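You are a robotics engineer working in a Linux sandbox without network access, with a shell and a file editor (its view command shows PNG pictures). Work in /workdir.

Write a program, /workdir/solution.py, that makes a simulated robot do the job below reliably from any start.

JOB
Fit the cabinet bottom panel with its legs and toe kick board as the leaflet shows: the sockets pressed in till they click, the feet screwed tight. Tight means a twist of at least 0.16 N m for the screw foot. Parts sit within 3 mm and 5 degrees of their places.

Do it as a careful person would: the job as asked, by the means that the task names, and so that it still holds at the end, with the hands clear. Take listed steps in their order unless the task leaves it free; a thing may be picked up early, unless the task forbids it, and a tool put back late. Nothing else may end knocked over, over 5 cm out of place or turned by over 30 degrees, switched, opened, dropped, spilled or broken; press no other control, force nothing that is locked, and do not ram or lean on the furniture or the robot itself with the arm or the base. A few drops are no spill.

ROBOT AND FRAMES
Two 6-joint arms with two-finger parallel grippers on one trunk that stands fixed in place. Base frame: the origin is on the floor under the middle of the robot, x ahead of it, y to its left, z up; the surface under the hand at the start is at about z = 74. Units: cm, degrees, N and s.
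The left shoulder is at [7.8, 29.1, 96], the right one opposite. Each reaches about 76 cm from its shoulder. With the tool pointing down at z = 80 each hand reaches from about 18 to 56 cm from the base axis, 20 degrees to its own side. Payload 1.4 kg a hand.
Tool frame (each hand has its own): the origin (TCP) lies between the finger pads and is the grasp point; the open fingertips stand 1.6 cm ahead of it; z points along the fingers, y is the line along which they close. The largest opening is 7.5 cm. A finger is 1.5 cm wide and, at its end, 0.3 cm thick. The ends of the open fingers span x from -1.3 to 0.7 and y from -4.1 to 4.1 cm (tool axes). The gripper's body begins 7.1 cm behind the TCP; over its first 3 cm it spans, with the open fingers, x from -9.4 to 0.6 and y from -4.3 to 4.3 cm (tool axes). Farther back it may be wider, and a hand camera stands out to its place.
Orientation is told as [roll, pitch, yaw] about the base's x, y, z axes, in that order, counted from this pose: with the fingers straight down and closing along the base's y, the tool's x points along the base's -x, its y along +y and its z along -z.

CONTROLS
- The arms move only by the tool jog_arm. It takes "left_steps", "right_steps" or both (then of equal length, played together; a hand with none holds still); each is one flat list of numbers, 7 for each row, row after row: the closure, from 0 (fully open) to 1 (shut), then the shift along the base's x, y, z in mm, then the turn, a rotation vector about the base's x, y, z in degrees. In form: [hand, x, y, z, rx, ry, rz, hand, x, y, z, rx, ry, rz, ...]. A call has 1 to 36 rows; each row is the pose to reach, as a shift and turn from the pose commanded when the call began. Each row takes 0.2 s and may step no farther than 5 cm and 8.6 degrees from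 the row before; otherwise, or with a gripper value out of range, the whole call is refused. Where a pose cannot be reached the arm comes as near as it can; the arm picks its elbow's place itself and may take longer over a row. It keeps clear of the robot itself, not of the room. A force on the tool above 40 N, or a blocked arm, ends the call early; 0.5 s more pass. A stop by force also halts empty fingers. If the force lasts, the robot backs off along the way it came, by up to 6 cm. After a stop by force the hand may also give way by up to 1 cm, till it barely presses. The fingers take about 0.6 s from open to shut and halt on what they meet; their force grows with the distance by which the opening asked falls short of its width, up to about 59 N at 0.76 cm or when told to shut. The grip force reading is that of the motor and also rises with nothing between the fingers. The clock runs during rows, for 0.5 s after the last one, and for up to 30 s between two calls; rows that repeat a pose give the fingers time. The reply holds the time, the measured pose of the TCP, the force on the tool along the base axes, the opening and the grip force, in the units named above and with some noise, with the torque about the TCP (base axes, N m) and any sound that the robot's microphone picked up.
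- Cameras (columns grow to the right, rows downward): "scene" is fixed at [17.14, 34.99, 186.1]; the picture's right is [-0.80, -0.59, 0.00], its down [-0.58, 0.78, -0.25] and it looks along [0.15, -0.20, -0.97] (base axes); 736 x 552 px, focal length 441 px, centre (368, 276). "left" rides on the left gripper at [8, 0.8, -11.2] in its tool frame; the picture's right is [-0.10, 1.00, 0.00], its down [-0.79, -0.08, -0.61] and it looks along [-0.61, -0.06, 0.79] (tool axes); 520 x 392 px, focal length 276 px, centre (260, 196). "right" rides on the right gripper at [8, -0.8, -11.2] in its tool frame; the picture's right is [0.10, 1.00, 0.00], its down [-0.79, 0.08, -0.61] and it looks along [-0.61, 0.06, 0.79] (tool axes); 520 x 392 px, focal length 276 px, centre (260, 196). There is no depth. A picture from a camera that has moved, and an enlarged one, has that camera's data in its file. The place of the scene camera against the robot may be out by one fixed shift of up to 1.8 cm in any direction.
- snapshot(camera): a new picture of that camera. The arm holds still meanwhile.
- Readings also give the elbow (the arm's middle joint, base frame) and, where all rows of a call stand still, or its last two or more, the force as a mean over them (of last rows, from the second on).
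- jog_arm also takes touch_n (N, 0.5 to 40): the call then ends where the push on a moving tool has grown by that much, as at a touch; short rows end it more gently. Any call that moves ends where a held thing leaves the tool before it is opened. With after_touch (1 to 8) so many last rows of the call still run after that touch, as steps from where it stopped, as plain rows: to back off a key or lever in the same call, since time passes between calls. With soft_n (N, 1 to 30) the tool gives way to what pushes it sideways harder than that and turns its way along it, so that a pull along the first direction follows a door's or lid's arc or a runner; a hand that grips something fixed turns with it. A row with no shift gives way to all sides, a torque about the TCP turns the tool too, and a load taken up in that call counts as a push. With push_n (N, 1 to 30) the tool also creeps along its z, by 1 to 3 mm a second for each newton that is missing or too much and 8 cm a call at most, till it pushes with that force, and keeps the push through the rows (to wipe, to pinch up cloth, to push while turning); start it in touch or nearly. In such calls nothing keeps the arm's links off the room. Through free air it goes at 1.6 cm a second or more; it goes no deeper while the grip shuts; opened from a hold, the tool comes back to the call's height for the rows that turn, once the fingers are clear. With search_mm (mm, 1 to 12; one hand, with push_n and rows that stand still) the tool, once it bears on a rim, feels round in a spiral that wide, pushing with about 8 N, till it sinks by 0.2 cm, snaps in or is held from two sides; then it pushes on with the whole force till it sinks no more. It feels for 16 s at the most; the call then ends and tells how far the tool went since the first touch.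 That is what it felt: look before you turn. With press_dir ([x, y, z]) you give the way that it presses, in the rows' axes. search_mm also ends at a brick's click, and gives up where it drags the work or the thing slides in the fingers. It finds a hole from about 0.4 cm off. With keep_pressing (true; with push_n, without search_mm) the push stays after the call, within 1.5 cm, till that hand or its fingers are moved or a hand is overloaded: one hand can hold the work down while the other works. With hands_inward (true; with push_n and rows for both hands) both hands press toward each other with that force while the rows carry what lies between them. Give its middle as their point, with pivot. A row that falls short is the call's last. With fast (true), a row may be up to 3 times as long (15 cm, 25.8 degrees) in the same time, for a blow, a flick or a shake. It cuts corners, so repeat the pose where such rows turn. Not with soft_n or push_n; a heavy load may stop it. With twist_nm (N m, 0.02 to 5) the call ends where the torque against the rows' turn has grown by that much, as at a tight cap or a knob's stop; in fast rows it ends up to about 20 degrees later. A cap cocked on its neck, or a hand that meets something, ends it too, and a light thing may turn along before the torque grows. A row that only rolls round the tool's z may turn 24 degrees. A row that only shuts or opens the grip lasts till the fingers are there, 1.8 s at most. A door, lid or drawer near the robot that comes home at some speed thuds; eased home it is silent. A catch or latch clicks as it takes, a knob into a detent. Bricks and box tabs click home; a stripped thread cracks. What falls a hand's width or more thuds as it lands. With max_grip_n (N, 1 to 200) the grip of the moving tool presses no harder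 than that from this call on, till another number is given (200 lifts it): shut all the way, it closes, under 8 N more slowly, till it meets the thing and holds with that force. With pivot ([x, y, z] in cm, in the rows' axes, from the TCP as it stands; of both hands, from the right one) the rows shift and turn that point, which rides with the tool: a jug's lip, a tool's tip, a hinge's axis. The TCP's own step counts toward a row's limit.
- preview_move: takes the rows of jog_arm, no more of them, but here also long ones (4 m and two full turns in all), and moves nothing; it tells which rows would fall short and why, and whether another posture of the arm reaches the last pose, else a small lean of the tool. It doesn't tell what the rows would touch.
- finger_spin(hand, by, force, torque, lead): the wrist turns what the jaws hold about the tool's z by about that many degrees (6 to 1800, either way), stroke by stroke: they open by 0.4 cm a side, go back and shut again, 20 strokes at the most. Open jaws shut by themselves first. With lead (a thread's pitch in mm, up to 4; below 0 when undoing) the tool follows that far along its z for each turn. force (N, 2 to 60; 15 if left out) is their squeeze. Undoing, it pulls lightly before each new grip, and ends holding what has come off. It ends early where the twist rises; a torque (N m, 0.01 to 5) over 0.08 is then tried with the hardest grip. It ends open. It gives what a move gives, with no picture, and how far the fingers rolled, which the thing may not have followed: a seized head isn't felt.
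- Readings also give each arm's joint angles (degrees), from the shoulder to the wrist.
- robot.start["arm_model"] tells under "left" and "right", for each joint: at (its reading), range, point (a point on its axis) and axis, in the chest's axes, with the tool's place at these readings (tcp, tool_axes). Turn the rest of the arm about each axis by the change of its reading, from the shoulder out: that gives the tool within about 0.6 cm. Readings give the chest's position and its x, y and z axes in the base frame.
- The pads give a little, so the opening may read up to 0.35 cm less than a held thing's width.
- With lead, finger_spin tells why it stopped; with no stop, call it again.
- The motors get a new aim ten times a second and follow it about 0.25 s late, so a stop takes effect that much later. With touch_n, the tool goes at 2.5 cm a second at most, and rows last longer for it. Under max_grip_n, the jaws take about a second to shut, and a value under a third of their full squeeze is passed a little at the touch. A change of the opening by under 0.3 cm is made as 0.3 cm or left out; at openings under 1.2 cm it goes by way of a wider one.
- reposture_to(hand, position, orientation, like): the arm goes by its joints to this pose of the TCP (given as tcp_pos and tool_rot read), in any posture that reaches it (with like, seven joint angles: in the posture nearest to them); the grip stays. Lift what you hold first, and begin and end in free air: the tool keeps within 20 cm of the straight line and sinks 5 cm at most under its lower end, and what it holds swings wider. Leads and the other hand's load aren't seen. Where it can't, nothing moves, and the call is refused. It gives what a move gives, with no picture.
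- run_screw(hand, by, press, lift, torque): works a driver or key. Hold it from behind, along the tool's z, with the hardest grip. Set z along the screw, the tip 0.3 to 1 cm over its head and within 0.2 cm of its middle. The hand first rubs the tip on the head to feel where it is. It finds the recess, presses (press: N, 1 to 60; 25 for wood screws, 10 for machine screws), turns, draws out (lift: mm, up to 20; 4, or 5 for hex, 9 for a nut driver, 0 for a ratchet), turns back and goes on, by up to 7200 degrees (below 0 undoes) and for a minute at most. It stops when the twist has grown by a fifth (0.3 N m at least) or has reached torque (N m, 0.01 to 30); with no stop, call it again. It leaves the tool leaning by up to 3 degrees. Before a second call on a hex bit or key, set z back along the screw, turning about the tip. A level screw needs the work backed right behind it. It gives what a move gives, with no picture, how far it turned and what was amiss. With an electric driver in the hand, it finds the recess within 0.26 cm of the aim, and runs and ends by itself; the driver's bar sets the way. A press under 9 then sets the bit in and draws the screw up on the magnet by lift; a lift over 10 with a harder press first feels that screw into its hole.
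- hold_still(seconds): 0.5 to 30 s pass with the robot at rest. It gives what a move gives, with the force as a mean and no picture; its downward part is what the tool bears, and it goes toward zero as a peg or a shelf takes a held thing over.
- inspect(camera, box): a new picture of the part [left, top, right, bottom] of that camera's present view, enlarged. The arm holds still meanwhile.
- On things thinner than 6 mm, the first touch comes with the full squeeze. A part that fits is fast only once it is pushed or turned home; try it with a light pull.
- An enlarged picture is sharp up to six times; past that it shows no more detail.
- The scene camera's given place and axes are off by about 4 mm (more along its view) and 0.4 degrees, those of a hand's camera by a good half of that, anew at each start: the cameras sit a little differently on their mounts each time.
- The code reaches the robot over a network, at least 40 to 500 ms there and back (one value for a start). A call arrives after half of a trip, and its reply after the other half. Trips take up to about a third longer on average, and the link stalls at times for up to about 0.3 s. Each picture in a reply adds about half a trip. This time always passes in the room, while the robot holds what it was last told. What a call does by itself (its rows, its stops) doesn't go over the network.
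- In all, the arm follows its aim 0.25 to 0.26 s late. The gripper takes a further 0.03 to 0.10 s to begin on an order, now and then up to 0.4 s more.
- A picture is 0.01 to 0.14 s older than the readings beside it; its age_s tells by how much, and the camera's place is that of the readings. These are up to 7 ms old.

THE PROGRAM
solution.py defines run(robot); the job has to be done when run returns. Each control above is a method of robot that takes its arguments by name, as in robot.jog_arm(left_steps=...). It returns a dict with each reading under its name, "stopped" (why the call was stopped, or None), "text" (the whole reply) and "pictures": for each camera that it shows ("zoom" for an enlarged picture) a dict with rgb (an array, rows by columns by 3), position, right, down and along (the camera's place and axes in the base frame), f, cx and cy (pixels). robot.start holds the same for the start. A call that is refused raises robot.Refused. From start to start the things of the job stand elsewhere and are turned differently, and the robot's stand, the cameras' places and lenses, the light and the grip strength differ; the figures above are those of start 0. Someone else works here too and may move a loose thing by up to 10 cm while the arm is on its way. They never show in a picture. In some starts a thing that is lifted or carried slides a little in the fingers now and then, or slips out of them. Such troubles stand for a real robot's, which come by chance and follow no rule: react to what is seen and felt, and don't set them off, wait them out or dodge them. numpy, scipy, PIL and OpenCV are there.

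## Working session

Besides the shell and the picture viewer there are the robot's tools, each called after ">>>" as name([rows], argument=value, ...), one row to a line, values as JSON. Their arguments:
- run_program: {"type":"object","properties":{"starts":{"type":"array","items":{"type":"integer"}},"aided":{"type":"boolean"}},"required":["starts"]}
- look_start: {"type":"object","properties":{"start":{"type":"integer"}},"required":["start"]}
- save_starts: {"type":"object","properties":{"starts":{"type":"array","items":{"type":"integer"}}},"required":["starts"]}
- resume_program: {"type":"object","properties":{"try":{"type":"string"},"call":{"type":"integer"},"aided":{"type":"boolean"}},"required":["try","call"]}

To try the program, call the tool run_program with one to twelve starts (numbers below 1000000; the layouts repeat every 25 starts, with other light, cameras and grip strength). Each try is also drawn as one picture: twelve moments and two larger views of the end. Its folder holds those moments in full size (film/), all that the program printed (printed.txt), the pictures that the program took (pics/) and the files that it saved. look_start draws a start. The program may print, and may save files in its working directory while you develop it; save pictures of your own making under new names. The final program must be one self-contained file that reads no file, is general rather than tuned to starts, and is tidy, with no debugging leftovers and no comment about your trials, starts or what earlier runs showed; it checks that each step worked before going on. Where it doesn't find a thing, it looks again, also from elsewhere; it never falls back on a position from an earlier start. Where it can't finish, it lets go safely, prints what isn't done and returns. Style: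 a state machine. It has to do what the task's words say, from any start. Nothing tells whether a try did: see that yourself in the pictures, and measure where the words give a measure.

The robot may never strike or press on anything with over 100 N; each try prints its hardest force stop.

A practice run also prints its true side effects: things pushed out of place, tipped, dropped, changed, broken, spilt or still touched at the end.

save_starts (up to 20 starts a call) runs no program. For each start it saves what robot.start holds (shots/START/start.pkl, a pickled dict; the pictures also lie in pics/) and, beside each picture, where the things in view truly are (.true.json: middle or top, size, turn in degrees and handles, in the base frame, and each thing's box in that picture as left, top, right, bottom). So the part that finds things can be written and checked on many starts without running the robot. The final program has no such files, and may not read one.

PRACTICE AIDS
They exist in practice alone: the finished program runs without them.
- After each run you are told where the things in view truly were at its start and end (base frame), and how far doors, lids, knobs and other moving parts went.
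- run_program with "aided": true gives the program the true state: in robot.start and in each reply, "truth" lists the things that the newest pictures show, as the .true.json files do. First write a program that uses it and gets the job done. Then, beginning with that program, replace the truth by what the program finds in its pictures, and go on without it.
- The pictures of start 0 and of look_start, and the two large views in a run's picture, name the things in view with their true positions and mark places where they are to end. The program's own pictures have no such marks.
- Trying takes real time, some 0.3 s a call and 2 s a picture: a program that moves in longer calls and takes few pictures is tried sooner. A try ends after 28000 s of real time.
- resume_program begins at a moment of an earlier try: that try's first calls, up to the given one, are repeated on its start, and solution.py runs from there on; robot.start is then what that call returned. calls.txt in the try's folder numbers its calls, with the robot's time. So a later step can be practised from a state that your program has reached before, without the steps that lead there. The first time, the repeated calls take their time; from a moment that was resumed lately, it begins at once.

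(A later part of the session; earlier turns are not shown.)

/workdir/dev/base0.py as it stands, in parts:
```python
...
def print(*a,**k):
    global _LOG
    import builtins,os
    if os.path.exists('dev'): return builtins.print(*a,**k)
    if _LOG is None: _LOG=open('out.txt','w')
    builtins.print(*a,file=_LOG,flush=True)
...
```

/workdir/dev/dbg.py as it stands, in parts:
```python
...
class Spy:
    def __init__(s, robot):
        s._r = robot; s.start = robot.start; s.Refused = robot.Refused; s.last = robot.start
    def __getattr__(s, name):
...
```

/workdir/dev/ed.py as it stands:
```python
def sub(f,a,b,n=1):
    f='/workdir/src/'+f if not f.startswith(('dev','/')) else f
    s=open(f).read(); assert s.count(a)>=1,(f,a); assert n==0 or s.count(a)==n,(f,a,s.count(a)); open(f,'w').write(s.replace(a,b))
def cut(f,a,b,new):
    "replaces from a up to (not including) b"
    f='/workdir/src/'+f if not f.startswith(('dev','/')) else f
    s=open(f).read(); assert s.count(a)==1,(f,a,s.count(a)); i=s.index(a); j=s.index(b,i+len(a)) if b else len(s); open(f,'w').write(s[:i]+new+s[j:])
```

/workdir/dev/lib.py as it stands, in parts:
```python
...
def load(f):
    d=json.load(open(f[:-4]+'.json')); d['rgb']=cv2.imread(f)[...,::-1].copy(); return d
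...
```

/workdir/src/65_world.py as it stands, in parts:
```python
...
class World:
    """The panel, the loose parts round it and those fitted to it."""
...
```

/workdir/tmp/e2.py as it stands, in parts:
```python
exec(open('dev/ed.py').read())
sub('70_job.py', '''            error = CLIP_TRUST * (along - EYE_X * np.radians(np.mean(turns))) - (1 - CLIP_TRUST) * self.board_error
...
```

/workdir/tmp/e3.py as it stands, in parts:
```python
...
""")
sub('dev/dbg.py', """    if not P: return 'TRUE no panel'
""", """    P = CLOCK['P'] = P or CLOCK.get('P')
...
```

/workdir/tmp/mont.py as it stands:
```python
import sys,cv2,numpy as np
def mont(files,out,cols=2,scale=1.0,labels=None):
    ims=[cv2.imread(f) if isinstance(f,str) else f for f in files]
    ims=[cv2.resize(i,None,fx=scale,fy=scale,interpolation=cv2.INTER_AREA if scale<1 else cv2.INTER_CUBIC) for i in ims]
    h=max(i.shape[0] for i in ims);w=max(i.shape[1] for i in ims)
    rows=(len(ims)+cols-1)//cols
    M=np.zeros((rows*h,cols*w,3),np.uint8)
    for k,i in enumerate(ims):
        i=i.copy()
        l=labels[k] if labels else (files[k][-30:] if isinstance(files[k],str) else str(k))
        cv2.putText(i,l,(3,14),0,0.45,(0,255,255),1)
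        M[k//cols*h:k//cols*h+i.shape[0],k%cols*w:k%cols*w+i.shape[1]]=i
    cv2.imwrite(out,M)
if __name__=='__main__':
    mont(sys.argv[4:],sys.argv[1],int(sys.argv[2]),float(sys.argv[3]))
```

>>> run_program(starts=[20,21,22,23,24,133,127,129,131,137,138,139])

```text
start 20: the program ran to its end; ended at 112 s after 51 calls; force stops 0; side effects: none; picture: runs/032_start20/film.png
truly, at the start (base frame, cm): plinth leg middle [62.9, 24.8, 77.8], turned -176.0 degrees; plinth leg middle [61.4, 7.8, 77.8], turned -134.0 degrees; plinth leg middle [52.4, -15.2, 77.8], turned -80.0 degrees; plinth leg middle [66.8, -4.8, 77.8], turned 106.0 degrees; kick clip middle [31.2, 44.3, 74.8], turned 157.0 degrees; kick clip middle [34.2, 58.0, 74.8], turned 58.0 degrees; toe kick board middle [45.0, -24.6, 79.4], turned -16.0 degrees; leg socket middle [29.2, 31.3, 75.8], turned 95.0 degrees; screw foot middle [28.2, -1.3, 75.6], turned 132.0 degrees; leg socket middle [62.9, 15.4, 75.8], turned 173.0 degrees; screw foot middle [28.0, -14.4, 75.6], turned 109.0 degrees; leg socket middle [44.9, 65.0, 75.8], turned 1.0 degrees; screw foot middle [29.5, 12.8, 75.6], turned 96.0 degrees; leg socket middle [66.9, 54.5, 75.8], turned -80.0 degrees; screw foot middle [42.6, -9.8, 75.8], turned -89.0 degrees; board holder middle [44.8, -25.6, 75.2], turned 164.0 degrees
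truly, at the end (base frame, cm): plinth leg middle [62.9, 24.8, 77.8], turned -176.0 degrees; plinth leg middle [61.4, 7.8, 77.8], turned -134.0 degrees; plinth leg middle [52.4, -15.2, 77.8], turned -80.0 degrees; plinth leg middle [66.8, -4.8, 77.8], turned 106.0 degrees; kick clip middle [31.2, 44.3, 74.8], turned 157.0 degrees; kick clip middle [34.2, 58.0, 74.8], turned 58.0 degrees; toe kick board middle [45.0, -24.6, 79.4], turned -16.0 degrees; leg socket middle [29.2, 31.3, 75.8], turned 95.0 degrees; screw foot middle [28.2, -1.3, 75.6], turned 132.0 degrees; leg socket middle [62.9, 15.4, 75.8], turned 173.0 degrees; screw foot middle [28.0, -14.4, 75.6], turned 109.0 degrees; leg socket middle [44.9, 65.0, 75.8], turned 1.0 degrees; screw foot middle [29.5, 12.8, 75.6], turned 96.0 degrees; leg socket middle [66.9, 54.5, 75.8], turned -80.0 degrees; screw foot middle [42.6, -9.8, 75.8], turned -89.0 degrees; cabinet bottom panel middle [44.9, 20.0, 74.9], turned -90.0 degrees
EXC ^^^^^^^^^^^
  File "solution.py", line 2386, in truth_of
    mine = [t for t in T if TRUE_NAMES.get(t['name']) == part.kind.name]
                       ^
TypeError: 'function' object is not iterable

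start 21: the program ran to its end; ended at 99 s after 50 calls; force stops 0; side effects: none; picture: runs/032_start21/film.png
truly, at the start (base frame, cm): plinth leg middle [58.6, -14.4, 77.8], turned 166.0 degrees; plinth leg middle [31.6, -27.5, 77.8], turned 1.0 degrees; plinth leg middle [54.7, 7.5, 77.8], turned -14.0 degrees; plinth leg middle [55.5, 0.6, 77.8], turned 120.0 degrees; kick clip middle [29.8, 45.5, 74.8], turned -18.0 degrees; kick clip middle [27.0, 35.9, 74.8], turned -115.0 degrees; toe kick board middle [50.2, -27.2, 79.4], turned 19.0 degrees; leg socket middle [57.0, 40.1, 75.8], turned -88.0 degrees; screw foot middle [24.1, -6.1, 75.6], turned -81.0 degrees; leg socket middle [46.0, 57.7, 75.8], turned -87.0 degrees; screw foot middle [28.3, -15.2, 75.8], turned -90.0 degrees; leg socket middle [32.5, 56.0, 75.8], turned 109.0 degrees; screw foot middle [36.1, -7.2, 75.8], turned -90.0 degrees; leg socket middle [49.3, 38.7, 76.6], turned -90.0 degrees; screw foot middle [24.0, 1.0, 75.6], turned 164.0 degrees; cabinet bottom panel middle [39.9, 15.0, 74.9], turned -90.0 degrees
truly, at the end (base frame, cm): plinth leg middle [58.6, -14.4, 77.8], turned 166.0 degrees; plinth leg middle [31.6, -27.5, 77.8], turned 1.0 degrees; plinth leg middle [54.7, 7.5, 77.8], turned -14.0 degrees; plinth leg middle [55.5, 0.6, 77.8], turned 120.0 degrees; kick clip middle [29.8, 45.5, 74.8], turned -18.0 degrees; kick clip middle [27.0, 35.9, 74.8], turned -115.0 degrees; toe kick board middle [50.2, -27.2, 79.4], turned 19.0 degrees; leg socket middle [57.0, 40.1, 75.8], turned -88.0 degrees; screw foot middle [24.1, -6.1, 75.6], turned -81.0 degrees; leg socket middle [46.0, 57.7, 75.8], turned -87.0 degrees; screw foot middle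 [28.3, -15.2, 75.8], turned -90.0 degrees; leg socket middle [32.5, 56.0, 75.8], turned 109.0 degrees; screw foot middle [36.1, -7.2, 75.8], turned -90.0 degrees; leg socket middle [49.3, 38.7, 76.6], turned -90.0 degrees; screw foot middle [24.0, 1.0, 75.6], turned 164.0 degrees; socket holder middle [45.3, 42.9, 74.9], turned -90.0 degrees
EXC ^^^^^^^^^^^
  File "solution.py", line 2386, in truth_of
    mine = [t for t in T if TRUE_NAMES.get(t['name']) == part.kind.name]
                       ^
TypeError: 'function' object is not iterable

start 22: the program ran to its end; ended at 99 s after 50 calls; force stops 0; side effects: none; picture: runs/032_start22/film.png
truly, at the start (base frame, cm): plinth leg middle [29.9, 11.7, 77.8], turned -56.0 degrees; plinth leg middle [62.0, 22.0, 77.8], turned -50.0 degrees; plinth leg middle [62.4, 3.5, 77.8], turned 179.0 degrees; plinth leg middle [47.8, -22.6, 75.9], turned -172.0 degrees; kick clip middle [27.8, 23.8, 74.8], turned 4.0 degrees; kick clip middle [31.8, 37.9, 74.8], turned 77.0 degrees; toe kick board middle [43.3, -38.1, 78.8], turned 179.0 degrees; leg socket middle [64.7, 35.3, 75.8], turned -93.0 degrees; screw foot middle [33.3, -7.2, 75.8], turned -90.0 degrees; leg socket middle [48.5, 36.0, 76.6], turned -81.0 degrees; screw foot middle [29.2, -14.0, 75.7], turned -15.0 degrees; leg socket middle [55.1, 45.7, 76.6], turned -81.0 degrees; screw foot middle [62.4, -26.6, 75.6], turned 69.0 degrees; leg socket middle [32.4, 53.1, 75.8], turned -40.0 degrees; screw foot middle [69.7, -15.7, 75.6], turned -87.0 degrees; leg holder middle [45.0, -11.2, 74.9], turned -90.0 degrees
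truly, at the end (base frame, cm): plinth leg middle [29.9, 11.7, 77.8], turned -56.0 degrees; plinth leg middle [62.0, 22.0, 77.8], turned -50.0 degrees; plinth leg middle [62.4, 3.5, 77.8], turned 179.0 degrees; plinth leg middle [47.8, -22.6, 75.9], turned -172.0 degrees; kick clip middle [27.8, 23.8, 74.8], turned 4.0 degrees; kick clip middle [31.8, 37.9, 74.8], turned 77.0 degrees; toe kick board middle [43.3, -38.1, 78.8], turned 179.0 degrees; leg socket middle [64.7, 35.3, 75.8], turned -93.0 degrees; screw foot middle [33.3, -7.2, 75.8], turned -90.0 degrees; leg socket middle [48.5, 36.0, 76.6], turned -81.0 degrees; screw foot middle [29.2, -14.0, 75.7], turned -15.0 degrees; leg socket middle [55.1, 45.7, 76.6], turned -81.0 degrees; screw foot middle [62.4, -26.6, 75.6], turned 69.0 degrees; leg socket middle [32.4, 53.1, 75.8], turned -40.0 degrees; screw foot middle [69.7, -15.7, 75.6], turned -87.0 degrees; socket holder middle [51.8, 40.8, 74.9], turned -81.0 degrees
EXC ^^^^^^^^^^^
  File "solution.py", line 2386, in truth_of
    mine = [t for t in T if TRUE_NAMES.get(t['name']) == part.kind.name]
                       ^
TypeError: 'function' object is not iterable

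start 23: the program ran to its end; ended at 109 s after 51 calls; force stops 0; side effects: none; picture: runs/032_start23/film.png
truly, at the start (base frame, cm): plinth leg middle [61.7, -3.4, 77.8], turned 84.0 degrees; plinth leg middle [55.3, 14.6, 77.8], turned 43.0 degrees; plinth leg middle [61.3, -22.5, 77.8], turned -90.0 degrees; plinth leg middle [55.1, -3.9, 77.8], turned 17.0 degrees; kick clip middle [24.8, 41.8, 74.8], turned 150.0 degrees; kick clip middle [36.8, 55.3, 74.8], turned 108.0 degrees; toe kick board middle [39.8, -28.1, 79.4], turned -3.0 degrees; leg socket middle [33.6, 34.3, 75.8], turned -111.0 degrees; screw foot middle [36.9, -43.8, 75.6], turned -18.0 degrees; leg socket middle [24.4, 15.3, 75.8], turned -98.0 degrees; screw foot middle [22.9, 0.2, 75.6], turned -31.0 degrees; leg socket middle [60.5, 43.4, 75.8], turned 173.0 degrees; screw foot middle [60.5, -13.1, 75.6], turned -169.0 degrees; leg socket middle [59.4, 27.2, 75.8], turned 40.0 degrees; screw foot middle [36.1, -20.2, 75.8], turned -90.0 degrees; leg holder middle [40.0, -16.2, 74.9], turned -90.0 degrees
truly, at the end (base frame, cm): plinth leg middle [61.7, -3.4, 77.8], turned 84.0 degrees; plinth leg middle [55.3, 14.6, 77.8], turned 43.0 degrees; plinth leg middle [61.3, -22.5, 77.8], turned -90.0 degrees; plinth leg middle [55.1, -3.9, 77.8], turned 17.0 degrees; kick clip middle [24.8, 41.8, 74.8], turned 150.0 degrees; kick clip middle [36.8, 55.3, 74.8], turned 108.0 degrees; toe kick board middle [39.8, -28.1, 79.4], turned -3.0 degrees; leg socket middle [33.6, 34.3, 75.8], turned -111.0 degrees; screw foot middle [36.9, -43.8, 75.6], turned -18.0 degrees; leg socket middle [24.4, 15.3, 75.8], turned -98.0 degrees; screw foot middle [22.9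, 0.2, 75.6], turned -31.0 degrees; leg socket middle [60.5, 43.4, 75.8], turned 173.0 degrees; screw foot middle [60.5, -13.1, 75.6], turned -169.0 degrees; leg socket middle [59.4, 27.2, 75.8], turned 40.0 degrees; screw foot middle [36.1, -20.2, 75.8], turned -90.0 degrees; socket holder middle [46.0, 37.0, 74.9], turned -90.0 degrees
EXC ^^^^^^^^^^^
  File "solution.py", line 2386, in truth_of
    mine = [t for t in T if TRUE_NAMES.get(t['name']) == part.kind.name]
                       ^
TypeError: 'function' object is not iterable

start 24: the program ran to its end; ended at 100 s after 51 calls; force stops 0; side effects: none; picture: runs/032_start24/film.png
truly, at the start (base frame, cm): plinth leg middle [61.3, -4.4, 77.8], turned -10.0 degrees; plinth leg middle [25.4, 11.5, 77.8], turned 71.0 degrees; plinth leg middle [57.2, 19.1, 77.8], turned -3.0 degrees; plinth leg middle [62.5, -10.7, 77.8], turned -140.0 degrees; kick clip middle [33.2, 62.6, 74.8], turned -113.0 degrees; kick clip middle [25.9, 41.1, 74.8], turned 38.0 degrees; toe kick board middle [37.2, -19.9, 79.4], turned 1.0 degrees; leg socket middle [33.9, 47.4, 75.8], turned 178.0 degrees; screw foot middle [60.7, 9.9, 75.6], turned -124.0 degrees; leg socket middle [55.8, 29.0, 75.8], turned 76.0 degrees; screw foot middle [24.5, -11.5, 75.7], turned 130.0 degrees; leg socket middle [42.5, 63.1, 75.8], turned -72.0 degrees; screw foot middle [46.7, -30.2, 75.6], turned -160.0 degrees; leg socket middle [62.3, 47.4, 75.8], turned -37.0 degrees; screw foot middle [36.1, -10.2, 75.8], turned -90.0 degrees; board holder middle [37.3, -20.9, 75.2], turned -179.0 degrees
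truly, at the end (base frame, cm): plinth leg middle [61.3, -4.4, 77.8], turned -10.0 degrees; plinth leg middle [25.4, 11.5, 77.8], turned 71.0 degrees; plinth leg middle [57.2, 19.1, 77.8], turned -3.0 degrees; plinth leg middle [62.5, -10.7, 77.8], turned -140.0 degrees; kick clip middle [33.2, 62.6, 74.8], turned -113.0 degrees; kick clip middle [25.9, 41.1, 74.8], turned 38.0 degrees; toe kick board middle [37.2, -19.9, 79.4], turned 1.0 degrees; leg socket middle [33.9, 47.4, 75.8], turned 178.0 degrees; screw foot middle [60.7, 9.9, 75.6], turned -124.0 degrees; leg socket middle [55.8, 29.0, 75.8], turned 76.0 degrees; screw foot middle [24.5, -11.5, 75.7], turned 130.0 degrees; leg socket middle [42.5, 63.1, 75.8], turned -72.0 degrees; screw foot middle [46.7, -30.2, 75.6], turned -160.0 degrees; leg socket middle [62.3, 47.4, 75.8], turned -37.0 degrees; screw foot middle [36.1, -10.2, 75.8], turned -90.0 degrees; cabinet bottom panel middle [39.9, 20.0, 74.9], turned -90.0 degrees
EXC ^^^^^^^^^^^
  File "solution.py", line 2386, in truth_of
    mine = [t for t in T if TRUE_NAMES.get(t['name']) == part.kind.name]
                       ^
TypeError: 'function' object is not iterable

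start 133: the program ran to its end; ended at 116 s after 52 calls; force stops 0; side effects: none; picture: runs/032_start133/film.png
truly, at the start (base frame, cm): plinth leg middle [66.2, 0.9, 77.8], turned -130.0 degrees; plinth leg middle [29.3, 22.3, 77.8], turned 29.0 degrees; plinth leg middle [59.8, -4.7, 77.8], turned -14.0 degrees; plinth leg middle [63.9, 7.7, 77.8], turned -163.0 degrees; kick clip middle [32.8, 49.1, 74.8], turned -72.0 degrees; kick clip middle [35.2, 63.3, 74.8], turned 81.0 degrees; toe kick board middle [42.7, -23.4, 79.4], turned -9.0 degrees; leg socket middle [56.0, 60.9, 75.8], turned 175.0 degrees; screw foot middle [30.1, -3.5, 75.8], turned -90.0 degrees; leg socket middle [47.0, 41.3, 76.6], turned -88.0 degrees; screw foot middle [30.2, -11.5, 75.8], turned -90.0 degrees; leg socket middle [54.8, 50.1, 76.6], turned -88.0 degrees; screw foot middle [28.7, 4.3, 75.6], turned -84.0 degrees; leg socket middle [62.5, 30.7, 75.8], turned 136.0 degrees; screw foot middle [38.0, -11.4, 75.8], turned -90.0 degrees; board holder middle [42.5, -24.4, 75.2], turned 171.0 degrees
truly, at the end (base frame, cm): plinth leg middle [66.2, 0.9, 77.8], turned -130.0 degrees; plinth leg middle [29.3, 22.3, 77.8], turned 29.0 degrees; plinth leg middle [59.8, -4.7, 77.8], turned -14.0 degrees; plinth leg middle [63.9, 7.7, 77.8], turned -163.0 degrees; kick clip middle [32.8, 49.1, 74.8], turned -72.0 degrees; toe kick board middle [42.7, -23.4, 79.4], turned -9.0 degrees; screw foot middle [30.1, -3.5, 75.8], turned -90.0 degrees; leg socket middle [47.0, 41.3, 76.6], turned -88.0 degrees; screw foot middle [30.2, -11.5, 75.8], turned -90.0 degrees; leg socket middle [54.8, 50.1, 76.6], turned -88.0 degrees; screw foot middle [28.7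, 4.3, 75.6], turned -84.0 degrees; leg socket middle [62.5, 30.7, 75.8], turned 136.0 degrees; screw foot middle [38.0, -11.4, 75.8], turned -90.0 degrees; socket holder middle [50.9, 45.7, 74.9], turned -88.0 degrees; cabinet bottom panel middle [44.9, 20.0, 74.9], turned -90.0 degrees; leaflet middle [79.1, 27.9, 87.3], turned -94.0 degrees
EXC ^^^^^^^^^^^
  File "solution.py", line 2386, in truth_of
    mine = [t for t in T if TRUE_NAMES.get(t['name']) == part.kind.name]
                       ^
TypeError: 'function' object is not iterable

start 127: the program ran to its end; ended at 93 s after 50 calls; force stops 0; side effects: none; picture: runs/032_start127/film.png
truly, at the start (base frame, cm): plinth leg middle [66.1, 8.5, 77.8], turned -127.0 degrees; plinth leg middle [67.1, -2.1, 77.8], turned -43.0 degrees; plinth leg middle [68.2, -18.0, 77.8], turned 53.0 degrees; plinth leg middle [70.0, -25.9, 75.5], turned -95.0 degrees; kick clip middle [40.4, 53.8, 74.8], turned -107.0 degrees; kick clip middle [38.0, 40.4, 74.8], turned 179.0 degrees; toe kick board middle [55.5, -30.6, 79.4], turned 2.0 degrees; leg socket middle [52.3, 39.3, 76.6], turned -86.0 degrees; screw foot middle [33.1, -4.7, 75.6], turned -110.0 degrees; leg socket middle [52.8, 30.7, 76.6], turned -86.0 degrees; screw foot middle [37.0, -21.0, 75.8], turned -94.0 degrees; leg socket middle [36.7, 31.2, 75.8], turned 84.0 degrees; screw foot middle [33.4, -13.3, 75.7], turned -114.0 degrees; leg socket middle [59.3, 50.1, 75.8], turned -12.0 degrees; screw foot middle [44.8, -21.5, 75.8], turned -94.0 degrees; leg holder middle [48.9, -17.7, 74.9], turned -94.0 degrees
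truly, at the end (base frame, cm): plinth leg middle [66.1, 8.5, 77.8], turned -127.0 degrees; plinth leg middle [67.1, -2.1, 77.8], turned -43.0 degrees; plinth leg middle [68.2, -18.0, 77.8], turned 53.0 degrees; plinth leg middle [70.0, -25.9, 75.5], turned -95.0 degrees; kick clip middle [40.4, 53.8, 74.8], turned -107.0 degrees; kick clip middle [38.0, 40.4, 74.8], turned 179.0 degrees; toe kick board middle [55.5, -30.6, 79.4], turned 2.0 degrees; leg socket middle [52.3, 39.3, 76.6], turned -86.0 degrees; screw foot middle [33.1, -4.7, 75.6], turned -110.0 degrees; leg socket middle [52.8, 30.7, 76.6], turned -86.0 degrees; screw foot middle [37.0, -21.0, 75.8], turned -94.0 degrees; leg socket middle [36.7, 31.2, 75.8], turned 84.0 degrees; screw foot middle [33.4, -13.3, 75.7], turned -114.0 degrees; leg socket middle [59.3, 50.1, 75.8], turned -12.0 degrees; screw foot middle [44.8, -21.5, 75.8], turned -94.0 degrees; socket holder middle [56.5, 35.2, 74.9], turned -86.0 degrees
EXC ^^^^^^^^^^^
  File "solution.py", line 2386, in truth_of
    mine = [t for t in T if TRUE_NAMES.get(t['name']) == part.kind.name]
                       ^
TypeError: 'function' object is not iterable

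start 129: the program ran to its end; ended at 107 s after 51 calls; force stops 0; side effects: none; picture: runs/032_start129/film.png
truly, at the start (base frame, cm): plinth leg middle [55.9, 8.9, 77.8], turned 35.0 degrees; plinth leg middle [57.6, 15.2, 77.8], turned -169.0 degrees; plinth leg middle [56.6, 2.7, 77.8], turned -109.0 degrees; plinth leg middle [22.6, 12.5, 77.8], turned 62.0 degrees; kick clip middle [30.3, 53.0, 74.8], turned -49.0 degrees; kick clip middle [33.1, 44.2, 74.8], turned -135.0 degrees; toe kick board middle [38.7, -24.8, 79.4], turned 5.0 degrees; leg socket middle [23.8, 37.1, 75.8], turned -114.0 degrees; screw foot middle [29.9, -4.9, 75.8], turned -89.0 degrees; leg socket middle [58.8, 63.1, 75.8], turned -79.0 degrees; screw foot middle [23.1, -10.5, 75.6], turned 96.0 degrees; leg socket middle [36.5, 65.6, 75.8], turned -95.0 degrees; screw foot middle [58.3, -11.6, 75.6], turned -7.0 degrees; leg socket middle [56.7, 28.7, 75.8], turned -75.0 degrees; screw foot middle [37.9, -12.7, 75.8], turned -89.0 degrees; board holder middle [38.8, -25.9, 75.2], turned -175.0 degrees
truly, at the end (base frame, cm): plinth leg middle [55.9, 8.9, 77.8], turned 35.0 degrees; plinth leg middle [57.6, 15.2, 77.8], turned -169.0 degrees; plinth leg middle [56.6, 2.7, 77.8], turned -109.0 degrees; plinth leg middle [22.6, 12.5, 77.8], turned 62.0 degrees; kick clip middle [30.3, 53.0, 74.8], turned -49.0 degrees; kick clip middle [33.1, 44.2, 74.8], turned -135.0 degrees; toe kick board middle [38.7, -24.8, 79.4], turned 5.0 degrees; leg socket middle [23.8, 37.1, 75.8], turned -114.0 degrees; screw foot middle [29.9, -4.9, 75.8], turned -89.0 degrees; leg socket middle [58.8, 63.1, 75.8], turned -79.0 degrees; screw foot middle [23.1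, -10.5, 75.6], turned 96.0 degrees; leg socket middle [36.5, 65.6, 75.8], turned -95.0 degrees; screw foot middle [58.3, -11.6, 75.6], turned -7.0 degrees; leg socket middle [56.7, 28.7, 75.8], turned -75.0 degrees; screw foot middle [37.9, -12.7, 75.8], turned -89.0 degrees; socket holder middle [46.0, 47.0, 74.9], turned -90.0 degrees
EXC ^^^^^^^^^^^
  File "solution.py", line 2386, in truth_of
    mine = [t for t in T if TRUE_NAMES.get(t['name']) == part.kind.name]
                       ^
TypeError: 'function' object is not iterable

start 131: the program ran to its end; ended at 106 s after 50 calls; force stops 0; side effects: none; picture: runs/032_start131/film.png
truly, at the start (base frame, cm): plinth leg middle [66.0, 11.6, 77.8], turned -117.0 degrees; plinth leg middle [53.9, -15.2, 78.0], turned -90.0 degrees; plinth leg middle [68.7, 1.8, 77.8], turned -23.0 degrees; plinth leg middle [70.0, -11.1, 77.8], turned -80.0 degrees; kick clip middle [51.5, 56.6, 74.8], turned 87.0 degrees; kick clip middle [33.6, 25.1, 74.8], turned -143.0 degrees; toe kick board middle [53.5, -39.7, 78.8], turned -169.0 degrees; leg socket middle [75.6, 41.2, 75.8], turned -117.0 degrees; screw foot middle [38.3, -7.2, 75.8], turned -90.0 degrees; leg socket middle [51.6, 37.5, 76.6], turned -92.0 degrees; screw foot middle [32.6, -17.1, 75.6], turned -27.0 degrees; leg socket middle [36.0, 34.7, 75.8], turned -101.0 degrees; screw foot middle [46.1, -7.2, 75.8], turned -90.0 degrees; leg socket middle [42.2, 45.5, 75.8], turned 156.0 degrees; screw foot middle [64.5, -26.9, 75.6], turned -73.0 degrees; leg holder middle [50.0, -11.2, 74.9], turned -90.0 degrees
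truly, at the end (base frame, cm): plinth leg middle [66.0, 11.6, 77.8], turned -117.0 degrees; plinth leg middle [53.9, -15.2, 78.0], turned -90.0 degrees; plinth leg middle [68.7, 1.8, 77.8], turned -23.0 degrees; plinth leg middle [70.0, -11.1, 77.8], turned -80.0 degrees; kick clip middle [51.5, 56.6, 74.8], turned 87.0 degrees; kick clip middle [33.6, 25.1, 74.8], turned -143.0 degrees; toe kick board middle [53.5, -39.7, 78.8], turned -169.0 degrees; leg socket middle [75.6, 41.2, 75.8], turned -117.0 degrees; screw foot middle [38.3, -7.2, 75.8], turned -90.0 degrees; leg socket middle [51.6, 37.5, 76.6], turned -92.0 degrees; screw foot middle [32.6, -17.1, 75.6], turned -27.0 degrees; leg socket middle [36.0, 34.7, 75.8], turned -101.0 degrees; screw foot middle [46.1, -7.2, 75.8], turned -90.0 degrees; leg socket middle [42.2, 45.5, 75.8], turned 156.0 degrees; screw foot middle [64.5, -26.9, 75.6], turned -73.0 degrees; socket holder middle [55.8, 41.6, 74.9], turned -92.0 degrees
EXC ^^^^^^^^^^^
  File "solution.py", line 2386, in truth_of
    mine = [t for t in T if TRUE_NAMES.get(t['name']) == part.kind.name]
                       ^
TypeError: 'function' object is not iterable

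start 137: the program ran to its end; ended at 111 s after 51 calls; force stops 0; side effects: none; picture: runs/032_start137/film.png
truly, at the start (base frame, cm): plinth leg middle [37.7, -30.7, 77.8], turned 177.0 degrees; plinth leg middle [61.1, 9.5, 77.8], turned -14.0 degrees; plinth leg middle [62.6, 3.9, 77.8], turned 18.0 degrees; plinth leg middle [44.5, -15.8, 75.5], turned 106.0 degrees; kick clip middle [37.2, 59.7, 74.8], turned -173.0 degrees; kick clip middle [61.6, 29.7, 74.8], turned 116.0 degrees; toe kick board middle [45.0, -20.5, 79.4], turned 0.0 degrees; leg socket middle [47.0, 51.3, 76.6], turned -90.0 degrees; screw foot middle [28.8, 0.4, 75.6], turned 20.0 degrees; leg socket middle [66.0, 58.3, 75.8], turned 131.0 degrees; screw foot middle [33.3, -10.2, 75.8], turned -90.0 degrees; leg socket middle [38.8, 42.9, 75.8], turned 6.0 degrees; screw foot middle [41.1, -2.2, 75.8], turned -90.0 degrees; leg socket middle [55.0, 42.7, 76.6], turned -90.0 degrees; screw foot middle [64.2, -11.5, 75.6], turned -62.0 degrees; leg holder middle [45.0, -6.2, 74.9], turned -90.0 degrees
truly, at the end (base frame, cm): plinth leg middle [37.7, -30.7, 77.8], turned 177.0 degrees; plinth leg middle [61.1, 9.5, 77.8], turned -14.0 degrees; plinth leg middle [62.6, 3.9, 77.8], turned 18.0 degrees; plinth leg middle [44.5, -15.8, 75.5], turned 106.0 degrees; kick clip middle [37.2, 59.7, 74.8], turned -173.0 degrees; kick clip middle [61.6, 29.7, 74.8], turned 116.0 degrees; toe kick board middle [45.0, -20.5, 79.4], turned 0.0 degrees; leg socket middle [47.0, 51.3, 76.6], turned -90.0 degrees; screw foot middle [28.8, 0.4, 75.6], turned 20.0 degrees; leg socket middle [66.0, 58.3, 75.8], turned 131.0 degrees; screw foot middle [33.3, -10.2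, 75.8], turned -90.0 degrees; leg socket middle [38.8, 42.9, 75.8], turned 6.0 degrees; screw foot middle [41.1, -2.2, 75.8], turned -90.0 degrees; leg socket middle [55.0, 42.7, 76.6], turned -90.0 degrees; screw foot middle [64.2, -11.5, 75.6], turned -62.0 degrees; socket holder middle [51.0, 47.0, 74.9], turned -90.0 degrees
EXC ^^^^^^^^^^^
  File "solution.py", line 2386, in truth_of
    mine = [t for t in T if TRUE_NAMES.get(t['name']) == part.kind.name]
                       ^
TypeError: 'function' object is not iterable

start 138: the program ran to its end; ended at 105 s after 52 calls; force stops 0; side effects: none; picture: runs/032_start138/film.png
truly, at the start (base frame, cm): plinth leg middle [27.6, 14.2, 77.8], turned 150.0 degrees; plinth leg middle [64.1, 4.9, 77.8], turned 55.0 degrees; plinth leg middle [63.1, 26.9, 77.8], turned -152.0 degrees; plinth leg middle [62.5, 11.3, 77.8], turned -123.0 degrees; kick clip middle [35.4, 61.0, 74.8], turned 92.0 degrees; kick clip middle [37.0, 50.4, 74.8], turned 105.0 degrees; toe kick board middle [48.3, -16.6, 79.4], turned 17.0 degrees; leg socket middle [68.3, 56.0, 75.8], turned 56.0 degrees; screw foot middle [33.3, 2.8, 75.8], turned -90.0 degrees; leg socket middle [62.5, 41.2, 75.8], turned -97.0 degrees; screw foot middle [28.3, -8.4, 75.6], turned 130.0 degrees; leg socket middle [55.0, 56.3, 76.6], turned -90.0 degrees; screw foot middle [48.9, -5.2, 75.8], turned 159.0 degrees; leg socket middle [25.8, 62.0, 75.8], turned 124.0 degrees; screw foot middle [41.1, -5.2, 75.8], turned -90.0 degrees; socket holder middle [51.0, 52.0, 74.9], turned -90.0 degrees
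truly, at the end (base frame, cm): plinth leg middle [27.6, 14.2, 77.8], turned 150.0 degrees; plinth leg middle [64.1, 4.9, 77.8], turned 55.0 degrees; plinth leg middle [63.1, 26.9, 77.8], turned -152.0 degrees; plinth leg middle [62.5, 11.3, 77.8], turned -123.0 degrees; kick clip middle [35.4, 61.0, 74.8], turned 92.0 degrees; kick clip middle [37.0, 50.4, 74.8], turned 105.0 degrees; toe kick board middle [48.3, -16.6, 79.4], turned 17.0 degrees; leg socket middle [68.3, 56.0, 75.8], turned 56.0 degrees; screw foot middle [33.3, 2.8, 75.8], turned -90.0 degrees; leg socket middle [62.5, 41.2, 75.8], turned -97.0 degrees; screw foot middle [28.3, -8.4, 75.6], turned 130.0 degrees; leg socket middle [55.0, 56.3, 76.6], turned -90.0 degrees; screw foot middle [48.9, -5.2, 75.8], turned 159.0 degrees; leg socket middle [25.8, 62.0, 75.8], turned 124.0 degrees; screw foot middle [41.1, -5.2, 75.8], turned -90.0 degrees; socket holder middle [51.0, 52.0, 74.9], turned -90.0 degrees
EXC ^^^^^^^^^^^
  File "solution.py", line 2386, in truth_of
    mine = [t for t in T if TRUE_NAMES.get(t['name']) == part.kind.name]
                       ^
TypeError: 'function' object is not iterable

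start 139: the program ran to its end; ended at 103 s after 51 calls; force stops 0; side effects: none; picture: runs/032_start139/film.png
truly, at the start (base frame, cm): plinth leg middle [24.3, 21.6, 77.8], turned 101.0 degrees; plinth leg middle [59.0, -12.3, 77.8], turned 135.0 degrees; plinth leg middle [57.4, 12.5, 77.8], turned 74.0 degrees; plinth leg middle [54.0, -15.6, 75.5], turned -101.0 degrees; kick clip middle [29.9, 55.0, 74.8], turned -22.0 degrees; kick clip middle [39.7, 63.0, 74.8], turned 163.0 degrees; toe kick board middle [48.9, -21.8, 79.4], turned 1.0 degrees; leg socket middle [57.6, 33.9, 75.8], turned -16.0 degrees; screw foot middle [21.8, -0.5, 75.6], turned 44.0 degrees; leg socket middle [29.0, 41.0, 75.8], turned -41.0 degrees; screw foot middle [28.3, -10.2, 75.8], turned -90.0 degrees; leg socket middle [67.8, 47.8, 75.8], turned 10.0 degrees; screw foot middle [36.1, -2.2, 75.8], turned -90.0 degrees; leg socket middle [50.0, 42.7, 76.6], turned -90.0 degrees; screw foot middle [36.1, -10.2, 75.8], turned -90.0 degrees; socket holder middle [46.0, 47.0, 74.9], turned -90.0 degrees
truly, at the end (base frame, cm): plinth leg middle [24.3, 21.6, 77.8], turned 101.0 degrees; plinth leg middle [59.0, -12.3, 77.8], turned 135.0 degrees; plinth leg middle [57.4, 12.5, 77.8], turned 74.0 degrees; plinth leg middle [54.0, -15.6, 75.5], turned -101.0 degrees; toe kick board middle [48.9, -21.8, 79.4], turned 1.0 degrees; leg socket middle [57.6, 33.9, 75.8], turned -16.0 degrees; screw foot middle [21.8, -0.5, 75.6], turned 44.0 degrees; leg socket middle [29.0, 41.0, 75.8], turned -41.0 degrees; screw foot middle [28.3, -10.2, 75.8], turned -90.0 degrees; leg socket middle [67.8, 47.8, 75.8], turned 10.0 degrees; screw foot middle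 [36.1, -2.2, 75.8], turned -90.0 degrees; leg socket middle [50.0, 42.7, 76.6], turned -90.0 degrees; screw foot middle [36.1, -10.2, 75.8], turned -90.0 degrees; socket holder middle [46.0, 47.0, 74.9], turned -90.0 degrees; cabinet bottom panel middle [39.9, 20.0, 74.9], turned -90.0 degrees; leaflet middle [74.5, 19.2, 87.3], turned -88.0 degrees
EXC ^^^^^^^^^^^
  File "solution.py", line 2386, in truth_of
    mine = [t for t in T if TRUE_NAMES.get(t['name']) == part.kind.name]
                       ^
TypeError: 'function' object is not iterable
```

```bash
cd /workdir && python - <<'E'
exec(open('dev/ed.py').read())
sub('dev/dbg.py',"s._r = robot; s.start","s.truth = None; s._r = robot; s.start")
E
grep -n "truth" dev/dbg.py | cut -c1-140; for s in 20 21 22 23 24 133 127 129 131 137 138 139; do echo "== $s: $(grep -h 'missing' runs/032_start$s/out.txt | cut -c1-100 | tr '\n' ' ')"; grep -h "  W " runs/032_start$s/out.txt | sed -e 's/^\[[0-9 ]*\] *W //' -e 's/yaw //' -e 's/lean /L/' -e 's/False//' -e 's/  */ /g' | awk '{printf "%s; ", $0}' | sed -e 's/\(\.[0-9]\)[0-9]/\1/g' | cut -c1-900; echo; done
```

```text
17:        s.truth = None; s._r = robot; s.start = robot.start; s.Refused = robot.Refused; s.last = robot.start
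21:            if r.get('truth') is not None and 'pictures' in r and r['pictures']: s.truth = CLOCK['truth'] = r['truth']
22:            extra = {a: b for a, b in r.items() if not a.startswith(('left', 'right', 'chest', 'text', 'time_s', 'pictures', 'truth', 'bo
42:        stash('V' + tag, dict(frame=view.frame, focal=view.focal, centre=view.centre, white=view.white, rgb=view.rgb.astype('uint8'), hid
58:def truth_of(job, part, frame=None):
59:    T = getattr(job.robot, 'truth', None) or []
65:def truth_all(job):
66:    T = getattr(job.robot, 'truth', None) or []
77:def truth_now(job):
78:    if not job.robot.start.get('truth'): return ''
79:    job.robot.inspect(camera='scene', box=job.scene.wide.box(job.world.panel[:3, 3], 44)); return truth_all(job)
== 20: [49 88]   missing {} 
board [ 42.7 -25.5 78.9 ] -16 L0 ; leg holder [44.4 -5.7 74.8] 1 L0 ; socket holder [49.6 47.3 74.7 ] -0 L0 ; clip [32.5 58.5 74.8 ] -33 L0 ; clip [29.2 44.5 74.7] 67 L0 ; foot [27.6 13.0 75.6] 10 L0 ; foot [ 25.8 -14.3 75.9 ] 6 L1 ; foot [40.6 -9.8 75.8] 6 L0 True; foot [26.2 -0.8 75.5 ] 3 L0 ; socket [27.5 31.5 75.5] 95 L0 ; socket [61.0 15.8 75.5 ] -5 L0 ; socket [65.3 54.9 75.5] 100 L0 ; socket [43.5 65.8 75.5 ] 1 L0 ; leg [61.1 24.8 77.4] 0 L0 ; leg [59.5 7.9 77.7] -5 L0 ; leg [ 50.5 -15. 77.7] 9 L0 ; leg [64.9 -4.6 77.7] 12 L0 ; 

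== 21: [48 73]   missing {} 
board [ 51.4 -27.7 78.7] 19 L0 ; leg holder [ 40.5 -10.7 74.8] 0 L0 ; socket holder [45.6 44.2 74.7] 1 L0 ; clip [29.9 46.5 74.8] -108 L0 ; clip [27.2 36.8 74.7] 155 L0 ; foot [ 28.7 -14.8 75.8] 6 L0 True; foot [24.7 1.8 75.6] 0 L0 ; foot [36.6 -6.7 75.6] -15 L0 True; foot [24.8 -5.2 75.5] 5 L0 ; socket [32.7 57.1 75.8 ] 109 L0 ; socket [57.4 41.3 75.5] 92 L0 ; socket [49.7 39.7 76.4 ] 91 L0 True; socket [46.4 58.9 75.7 ] 93 L0 ; leg [55.4 8.1 77.5 ] -13 L0 ; leg [ 32.0 -27.1 77.6] 7 L0 ; leg [56.0 1.0 77.7] 14 L0 ; leg [ 59.1 -13.9 77.7 ] -14 L0 ; 

== 22: [48 74]   missing {} 
board [ 43.5 -37.5 78.7] 178 L0 ; leg holder [ 45.5 -11.6 74.7] -0 L0 ; socket holder [52.6 40.3 74.6] 9 L1 ; clip [32.3 37.3 74.7] -13 L0 ; clip [28.2 23.1 74.6] -86 L0 ; foot [33.6 -7.6 75.8] -7 L0 True; foot [ 62.7 -27.5 75.7] -3 L0 ; foot [ 70.0 -16.3 75.6] 4 L0 ; foot [ 29.4 -14.4 75.6] -7 L0 ; socket [32.9 52.8 75.8 ] 140 L0 ; socket [49.1 35.3 76.4] 99 L0 True; socket [55.6 45.3 76.5] 99 L0 True; socket [65.4 34.7 75.5] 87 L0 ; leg [30.2 11.3 77.7] 10 L0 ; leg [63.2 3.3 77.6] -4 L0 ; leg [62.6 21.3 77.7] -12 L0 ; leg [ 48.1 -22.9 75.5] 2 L90 ; 

== 23: [49 84]   missing {} 
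board [ 39.9 -29.4 78.9] -2 L0 ; leg holder [ 40.6 -16.3 74.7] -0 L0 ; socket holder [46.8 37.3 74.8] -0 L0 ; clip [37.1 55.3 74.7] 18 L0 ; clip [25.1 41.6 74.7] 60 L0 ; foot [23.2 0.1 75.6] -5 L0 ; foot [ 60.6 -13.4 75.7] -0 L0 ; foot [ 37.2 -44.0 75.6] -10 L0 ; foot [ 36.3 -20.3 75.8] 3 L0 True; socket [24.7 14.9 75.4 ] 81 L0 ; socket [59.9 26.8 75.3] 38 L0 ; socket [33.8 34.0 75.6] 69 L0 ; socket [60.8 43.3 75.4] 173 L0 ; leg [ 61.6 -22.7 77.5] 4 L0 ; leg [55.4 -4.1 77.5] 15 L0 ; leg [61.9 -3.6 77.7] -9 L0 ; leg [55.5 14.2 77.6] -36 L0 ; 

== 24: [49 79]   missing {} 
board [ 36.2 -20.3 79.0] 1 L1 ; leg holder [38.9 -5.7 74.7] -0 L0 ; socket holder [45.4 47.7 74.8] -0 L0 ; clip [32.4 63.5 74.6] 157 L0 ; clip [24.9 41.8 74.7 ] -53 L0 ; foot [59.7 10.2 75.6] -7 L0 ; foot [ 45.6 -29.8 75.4] -5 L0 ; foot [35.0 -9.7 75.7] 1 L0 True; foot [ 23.3 -10.7 75.6] -0 L0 ; socket [55.0 29.5 75.4] 76 L0 ; socket [32.9 48.3 75.5] -2 L0 ; socket [61.7 48.1 75.4] 143 L0 ; socket [41.6 64.2 75.6] 108 L0 ; leg [56.3 19.5 77.6] -4 L0 ; leg [24.3 12.4 77.6] -16 L0 ; leg [60.2 -3.8 77.7] -12 L0 ; leg [ 61.4 -10.1 77.7] -8 L0 ; 

== 133: [50 94]   missing {} 
board [ 40.7 -25.1 78.8] -9 L0 ; leg holder [40.0 -7.9 74.7] 0 L0 ; socket holder [49.2 45.8 74.8 ] 2 L0 ; clip [33.2 63.0 74.7] -9 L0 ; clip [30.6 48.5 74.7] -161 L0 ; foot [26.7 3.7 75.6] 8 L0 ; foot [ 35.9 -11.9 75.7] 3 L0 True; foot [28.1 -4.0 75.8] -9 L0 True; foot [ 28.1 -12.0 75.7] -1 L0 True; socket [52.9 49.8 76.2] 92 L0 True; socket [60.6 30.1 75.4] 136 L0 ; socket [45.0 40.8 76.4] 91 L0 True; socket [53.8 60.6 75.4] -5 L0 ; leg [27.2 22.0 77.4] 27 L0 ; leg [58.0 -5.3 77.5] -15 L0 ; leg [62.1 7.0 77.5] 8 L0 ; leg [64.2 0.3 77.7] 3 L0 ; 

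== 127: [48 71]   missing {} 
board [ 54.8 -31.1 78.9] 2 L1 ; leg holder [ 48.1 -17.2 74.7 ] 177 L0 ; socket holder [55.8 35.8 74.7] 4 L0 ; clip [39.1 54.6 74.8] 163 L0 ; clip [36.7 41.1 74.7 ] 89 L0 ; foot [ 44. -21.0 75.8] -5 L0 True; foot [31.9 -4.4 75.7] -0 L0 ; foot [ 36.1 -20.6 75.7] -1 L0 True; foot [ 32.2 -13.0 75.8 ] -4 L0 ; socket [35.3 31.7 75.6] 84 L0 ; socket [51.7 31.2 76.4] 94 L0 True; socket [58.0 50.9 75.5] 168 L0 ; socket [50.9 40. 76.5] 94 L0 True; leg [ 67.4 -17.4 77.6] -8 L0 ; leg [ 68.9 -25.4 75.4] 86 L90 ; leg [64.9 9.0 77.7] -10 L0 ; leg [66.2 -1.4 77.6] -3 L0 ; 

== 129: [49 85]   missing {} 
board [ 38.4 -25.9 78.8] 5 L0 ; leg holder [41.1 -8.8 74.8] 1 L0 ; socket holder [45.7 48.4 74.8] 0 L0 ; clip [32.2 44.1 74.7] 136 L0 ; clip [29.5 53.1 74.7] -139 L0 ; foot [ 57.7 -11.4 75.7] 0 L1 ; foot [ 37.3 -12.9 75.8] 5 L0 True; foot [29.5 -4.8 75.8] 4 L0 True; foot [ 22.8 -10.6 75.5] 4 L0 ; socket [23.1 37.1 75.6] 66 L0 ; socket [56.2 28.8 75.5] 106 L0 ; socket [35.8 65.9 75.6] 85 L0 ; socket [58.0 63.4 75.5] 101 L0 ; leg [22.0 12.5 77.7] -17 L0 ; leg [56.0 2.5 77.7] -7 L0 ; leg [55.3 9.0 77.7] 5 L0 ; leg [57.0 15.3 77.7] 7 L0 ; 

== 131: [48 81]   missing {} 
board [ 55.9 -38.1 78.6] -169 L0 ; leg holder [ 51.6 -10.7 74.8] -0 L0 ; socket holder [57.7 42.4 74.7] 178 L0 ; clip [52.9 57.5 74.7] -3 L0 ; clip [35.1 25.6 74.7] 128 L0 ; foot [47.7 -6.7 75.9 ] -7 L0 True; foot [40.0 -6.7 76. ] -2 L0 True; foot [ 66.2 -26.4 75.8] -1 L0 ; foot [ 34.2 -16.3 75.6] 3 L0 ; socket [43.9 46.2 75.6] 157 L0 ; socket [37.6 35.3 75.5] 79 L0 ; socket [53.2 38.2 76.2] 88 L0 True; socket [77.3 42.1 75.5] 63 L0 ; leg [67.7 12.5 77.6] -16 L0 ; leg [ 71.8 -10.6 77.6] 10 L0 ; leg [70.5 2.3 77.6] -22 L0 ; leg [ 55.5 -14.7 77.9] -6 L0 True; 

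== 137: [49 86]   missing {} 
board [ 45.0 -22.5 78.9] -0 L0 ; leg holder [45.2 -6.7 74.3] -0 L1 ; socket holder [51.3 46.2 74.8] -0 L0 ; clip [61.8 28.6 74.7 ] 26 L0 ; clip [37.4 58.9 74.8 ] 97 L0 ; foot [41.0 -3.2 75.7] 4 L0 True; foot [ 64. -12.6 75.7] 2 L0 ; foot [28.3 -0.6 75.8] 3 L1 ; foot [ 32.9 -11.1 75.7] 1 L0 True; socket [39.1 41.9 75.6] 5 L0 ; socket [66.2 57.5 75.6] 132 L0 ; socket [47.0 50.4 76.6] 90 L0 True; socket [55.2 41.7 76.4] 90 L0 True; leg [61.2 8.3 77.6] -8 L0 ; leg [62.7 2.7 77.6] 16 L0 ; leg [ 37.6 -31.8 77.7] -6 L1 ; leg [35.5 84.7 75.5 ] -91 L90 ; 

== 138: [50 82]   missing {} 
board [ 48.2 -17.9 79.0] 18 L0 ; leg holder [44.8 -1.1 74.7] -0 L0 ; socket holder [50.8 52.3 74.9] -0 L0 ; clip [36.8 50.7 74.7] 15 L0 ; clip [35.1 61.5 74.7] 2 L0 ; foot [32.5 3.0 75.8] 6 L0 True; foot [40.3 -4.8 75.7] 14 L0 True; foot [48.1 -4.8 75.8] 7 L1 True; foot [27.5 -8.0 75.7] 1 L0 ; socket [25.4 62.7 75.7] 124 L0 ; socket [54.9 56.6 76.5] 90 L0 True; socket [68.1 56.0 75.7] 56 L0 ; socket [62.5 41.2 75.5] 82 L0 ; leg [27.3 14.3 77.7] 5 L0 ; leg [62.4 11.3 77.6] -27 L0 ; leg [62.8 26.9 77.7] 8 L0 ; leg [63.9 4.9 77.7] -22 L0 ; 

== 139: [49 80]   missing {} 
board [ 49.5 -24.0 78.9] 1 L1 ; leg holder [41.3 -7.2 74.7] -0 L0 ; socket holder [47.3 46.0 74.8] -0 L0 ; clip [31.2 54.1 74.8] -112 L0 ; clip [41.2 62.2 74.7] 73 L0 ; foot [ 29.1 -11.1 75.8 ] 5 L0 True; foot [37.2 -2.9 75.9] -8 L0 True; foot [ 37.1 -11.4 75.8] 6 L0 True; foot [22.8 -1.4 75.6] 7 L0 ; socket [69.5 46.5 75.5] 10 L0 ; socket [30.6 40.1 75.5] 139 L0 ; socket [59.1 32.6 75.5] 163 L0 ; socket [51.5 41.5 76.4 ] 90 L0 True; leg [58.9 11.9 77.6] -13 L0 ; leg [25.6 20.6 77.6] 6 L0 ; leg [ 60.2 -13.1 77.5] -21 L0 ; leg [ 54.8 -16.9 75.2] 78 L90 ; 
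```

```bash
cd /workdir && grep -h "cand leg \[\|cand socket \[" runs/032_start137/out.txt | head -14; ls runs/032_start137 runs/032_start137/pics | head -70 | tr '\n' ' '; cat > tmp/t2.py <<'E'
exec(open('dev/lib.py').read())
for f in sorted(glob.glob('runs/03[12]_start*/s00[45]?_W.pkl')):
    panel,loose,leaf,table=pickle.load(open(f,'rb')); w=World(panel); g=w.grid[table>0]
    print(f[5:18],'x %.1f %.1f y %.1f %.1f'%(*(g.min(0)[0],g.max(0)[0]),g.min(0)[1],g.max(0)[1]),'panel',panel[:2,3], 'parts y %.0f %.0f'%(min(p[1][1,3] for p in loose)-panel[1,3],max(p[1][1,3] for p in loose)-panel[1,3]))
E
python tmp/t2.py; python tmp/mont.py tmp/m.png 2 0.8 runs/032_start137/k0049_world.jpg runs/032_start137/pics/*scene.png
```

```text
[49 86]    cand socket [39.12 41.96 75.63] 0.91 lean 0 False
[49 86]    cand socket [66.24 57.58 75.69] 0.90 lean 0 False
[49 86]    cand socket [47.09 50.47 76.69] 0.90 lean 0 True
[49 86]    cand socket [55.24 41.75 76.41] 0.90 lean 0 True
[49 86]    cand leg [61.22  8.31 77.65] 0.88 lean 0 False
[49 86]    cand leg [62.7   2.74 77.66] 0.86 lean 0 False
[49 86]    cand leg [ 37.66 -31.88  77.77] 0.81 lean 1 False
[49 86]    cand leg [35.55 84.7  75.5 ] 0.65 lean 90 False
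[49 86]    cand leg [ 44.31 -16.99  75.48] 0.61 lean 90 False
[49 86]    cand leg [43.84 84.67 75.51] 0.58 lean 90 False
[49 86]    cand leg [37.43 84.71 75.5 ] 0.56 lean 90 False
[49 86]    cand socket [ 43.31 -17.09  75.77] 0.55 lean 0 False
[49 86]    cand socket [ 37.36 -33.53  75.74] 0.46 lean 0 False
[49 86]    cand socket [63.09  2.05 76.51] 0.46 lean 115 False
runs/032_start137: calls.txt film film.png k0049_world.jpg out.txt pics printed.txt s0049_J.pkl s0049_W.pkl solution.py  runs/032_start137/pics: 000_left.json 000_left.png 000_right.json 000_right.png 000_scene.json 000_scene.png 003_scene.json 003_scene.png 004_zoom.json 004_zoom.png 007_left.json 007_left.png 009_left.json 009_left.png 012_left.json 012_left.png 014_left.json 014_left.png 017_left.json 017_left.png 019_left.json 019_left.png 025_right.json 025_right.png 027_right.json 027_right.png 030_right.json 030_right.png 032_right.json 032_right.png 035_right.json 035_right.png 037_right.json 037_right.png 040_right.json 040_right.png 042_right.json 042_right.png 045_right.json 045_right.png 047_right.json 047_right.png 051_left.json 051_left.png 054_left.json 054_left.png 056_left.json 056_left.png 059_left.json 059_left.png 061_scene.json 061_scene.png 064_left.json 064_left.png 031_start103/ x 27.0 93.8 y -48.3 67.7 panel [46.22  4.47] parts y -53 43
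031_start105/ x 31.9 98.7 y -73.0 54.2 panel [51.13 -8.97] parts y -45 34
031_start107/ x 21.1 87.9 y -65.9 72.1 panel [40.28  8.46] parts y -52 46
031_start108/ x 24.4 91.2 y -43.2 84.0 panel [43.6  20.43] parts y -44 44
031_start109/ x 20.7 87.1 y -53.6 73.2 panel [39.47  9.96] parts y -53 41
031_start110/ x 24.4 91.2 y -54.9 71.9 panel [43.63  9.09] parts y -53 44
031_start111/ x 21.4 87.8 y -43.4 83.8 panel [40.23 20.18] parts y -48 43
031_start115/ x 25.7 92.5 y -50.7 77.3 panel [44.86 13.32] parts y -47 42
031_start116/ x 24.8 91.2 y -48.4 78.4 panel [43.55 15.18] parts y -49 35
031_start118/ x 26.1 92.9 y -58.7 68.5 panel [45.26  4.88] parts y -53 45
032_start127/ x 29.7 96.5 y -53.1 72.9 panel [48.89 10.5 ] parts y -42 44
032_start129/ x 20.5 86.9 y -54.4 83.2 panel [39.35 19.98] parts y -46 46
032_start131/ x 32.4 99.2 y -36.2 79.0 panel [51.6  15.76] parts y -54 42
032_start133/ x 23.8 90.6 y -44.1 83.5 panel [43.03 19.48] parts y -45 44
032_start137/ x 25.8 92.6 y -45.0 82.2 panel [45.04 18.97] parts y -51 66
032_start138/ x 25.5 92.3 y -38.5 88.7 panel [44.69 25.07] parts y -43 38
032_start139/ x 22.0 88.8 y -44.6 82.6 panel [41.17 18.99] parts y -43 42
032_start20/s x 23.9 90.7 y -43.3 83.5 panel [43.14 20.26] parts y -46 46
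032_start21/s x 21.2 88.0 y -47.8 79.0 panel [40.4 15.8] parts y -44 43
032_start22/s x 26.6 93.0 y -49.1 78.1 panel [45.42 14.54] parts y -52 38
032_start23/s x 21.1 87.9 y -53.8 73.0 panel [40.3   9.84] parts y -54 45
032_start24/s x 19.8 86.6 y -48.5 83.9 panel [38.97 20.7 ] parts y -51 44
```

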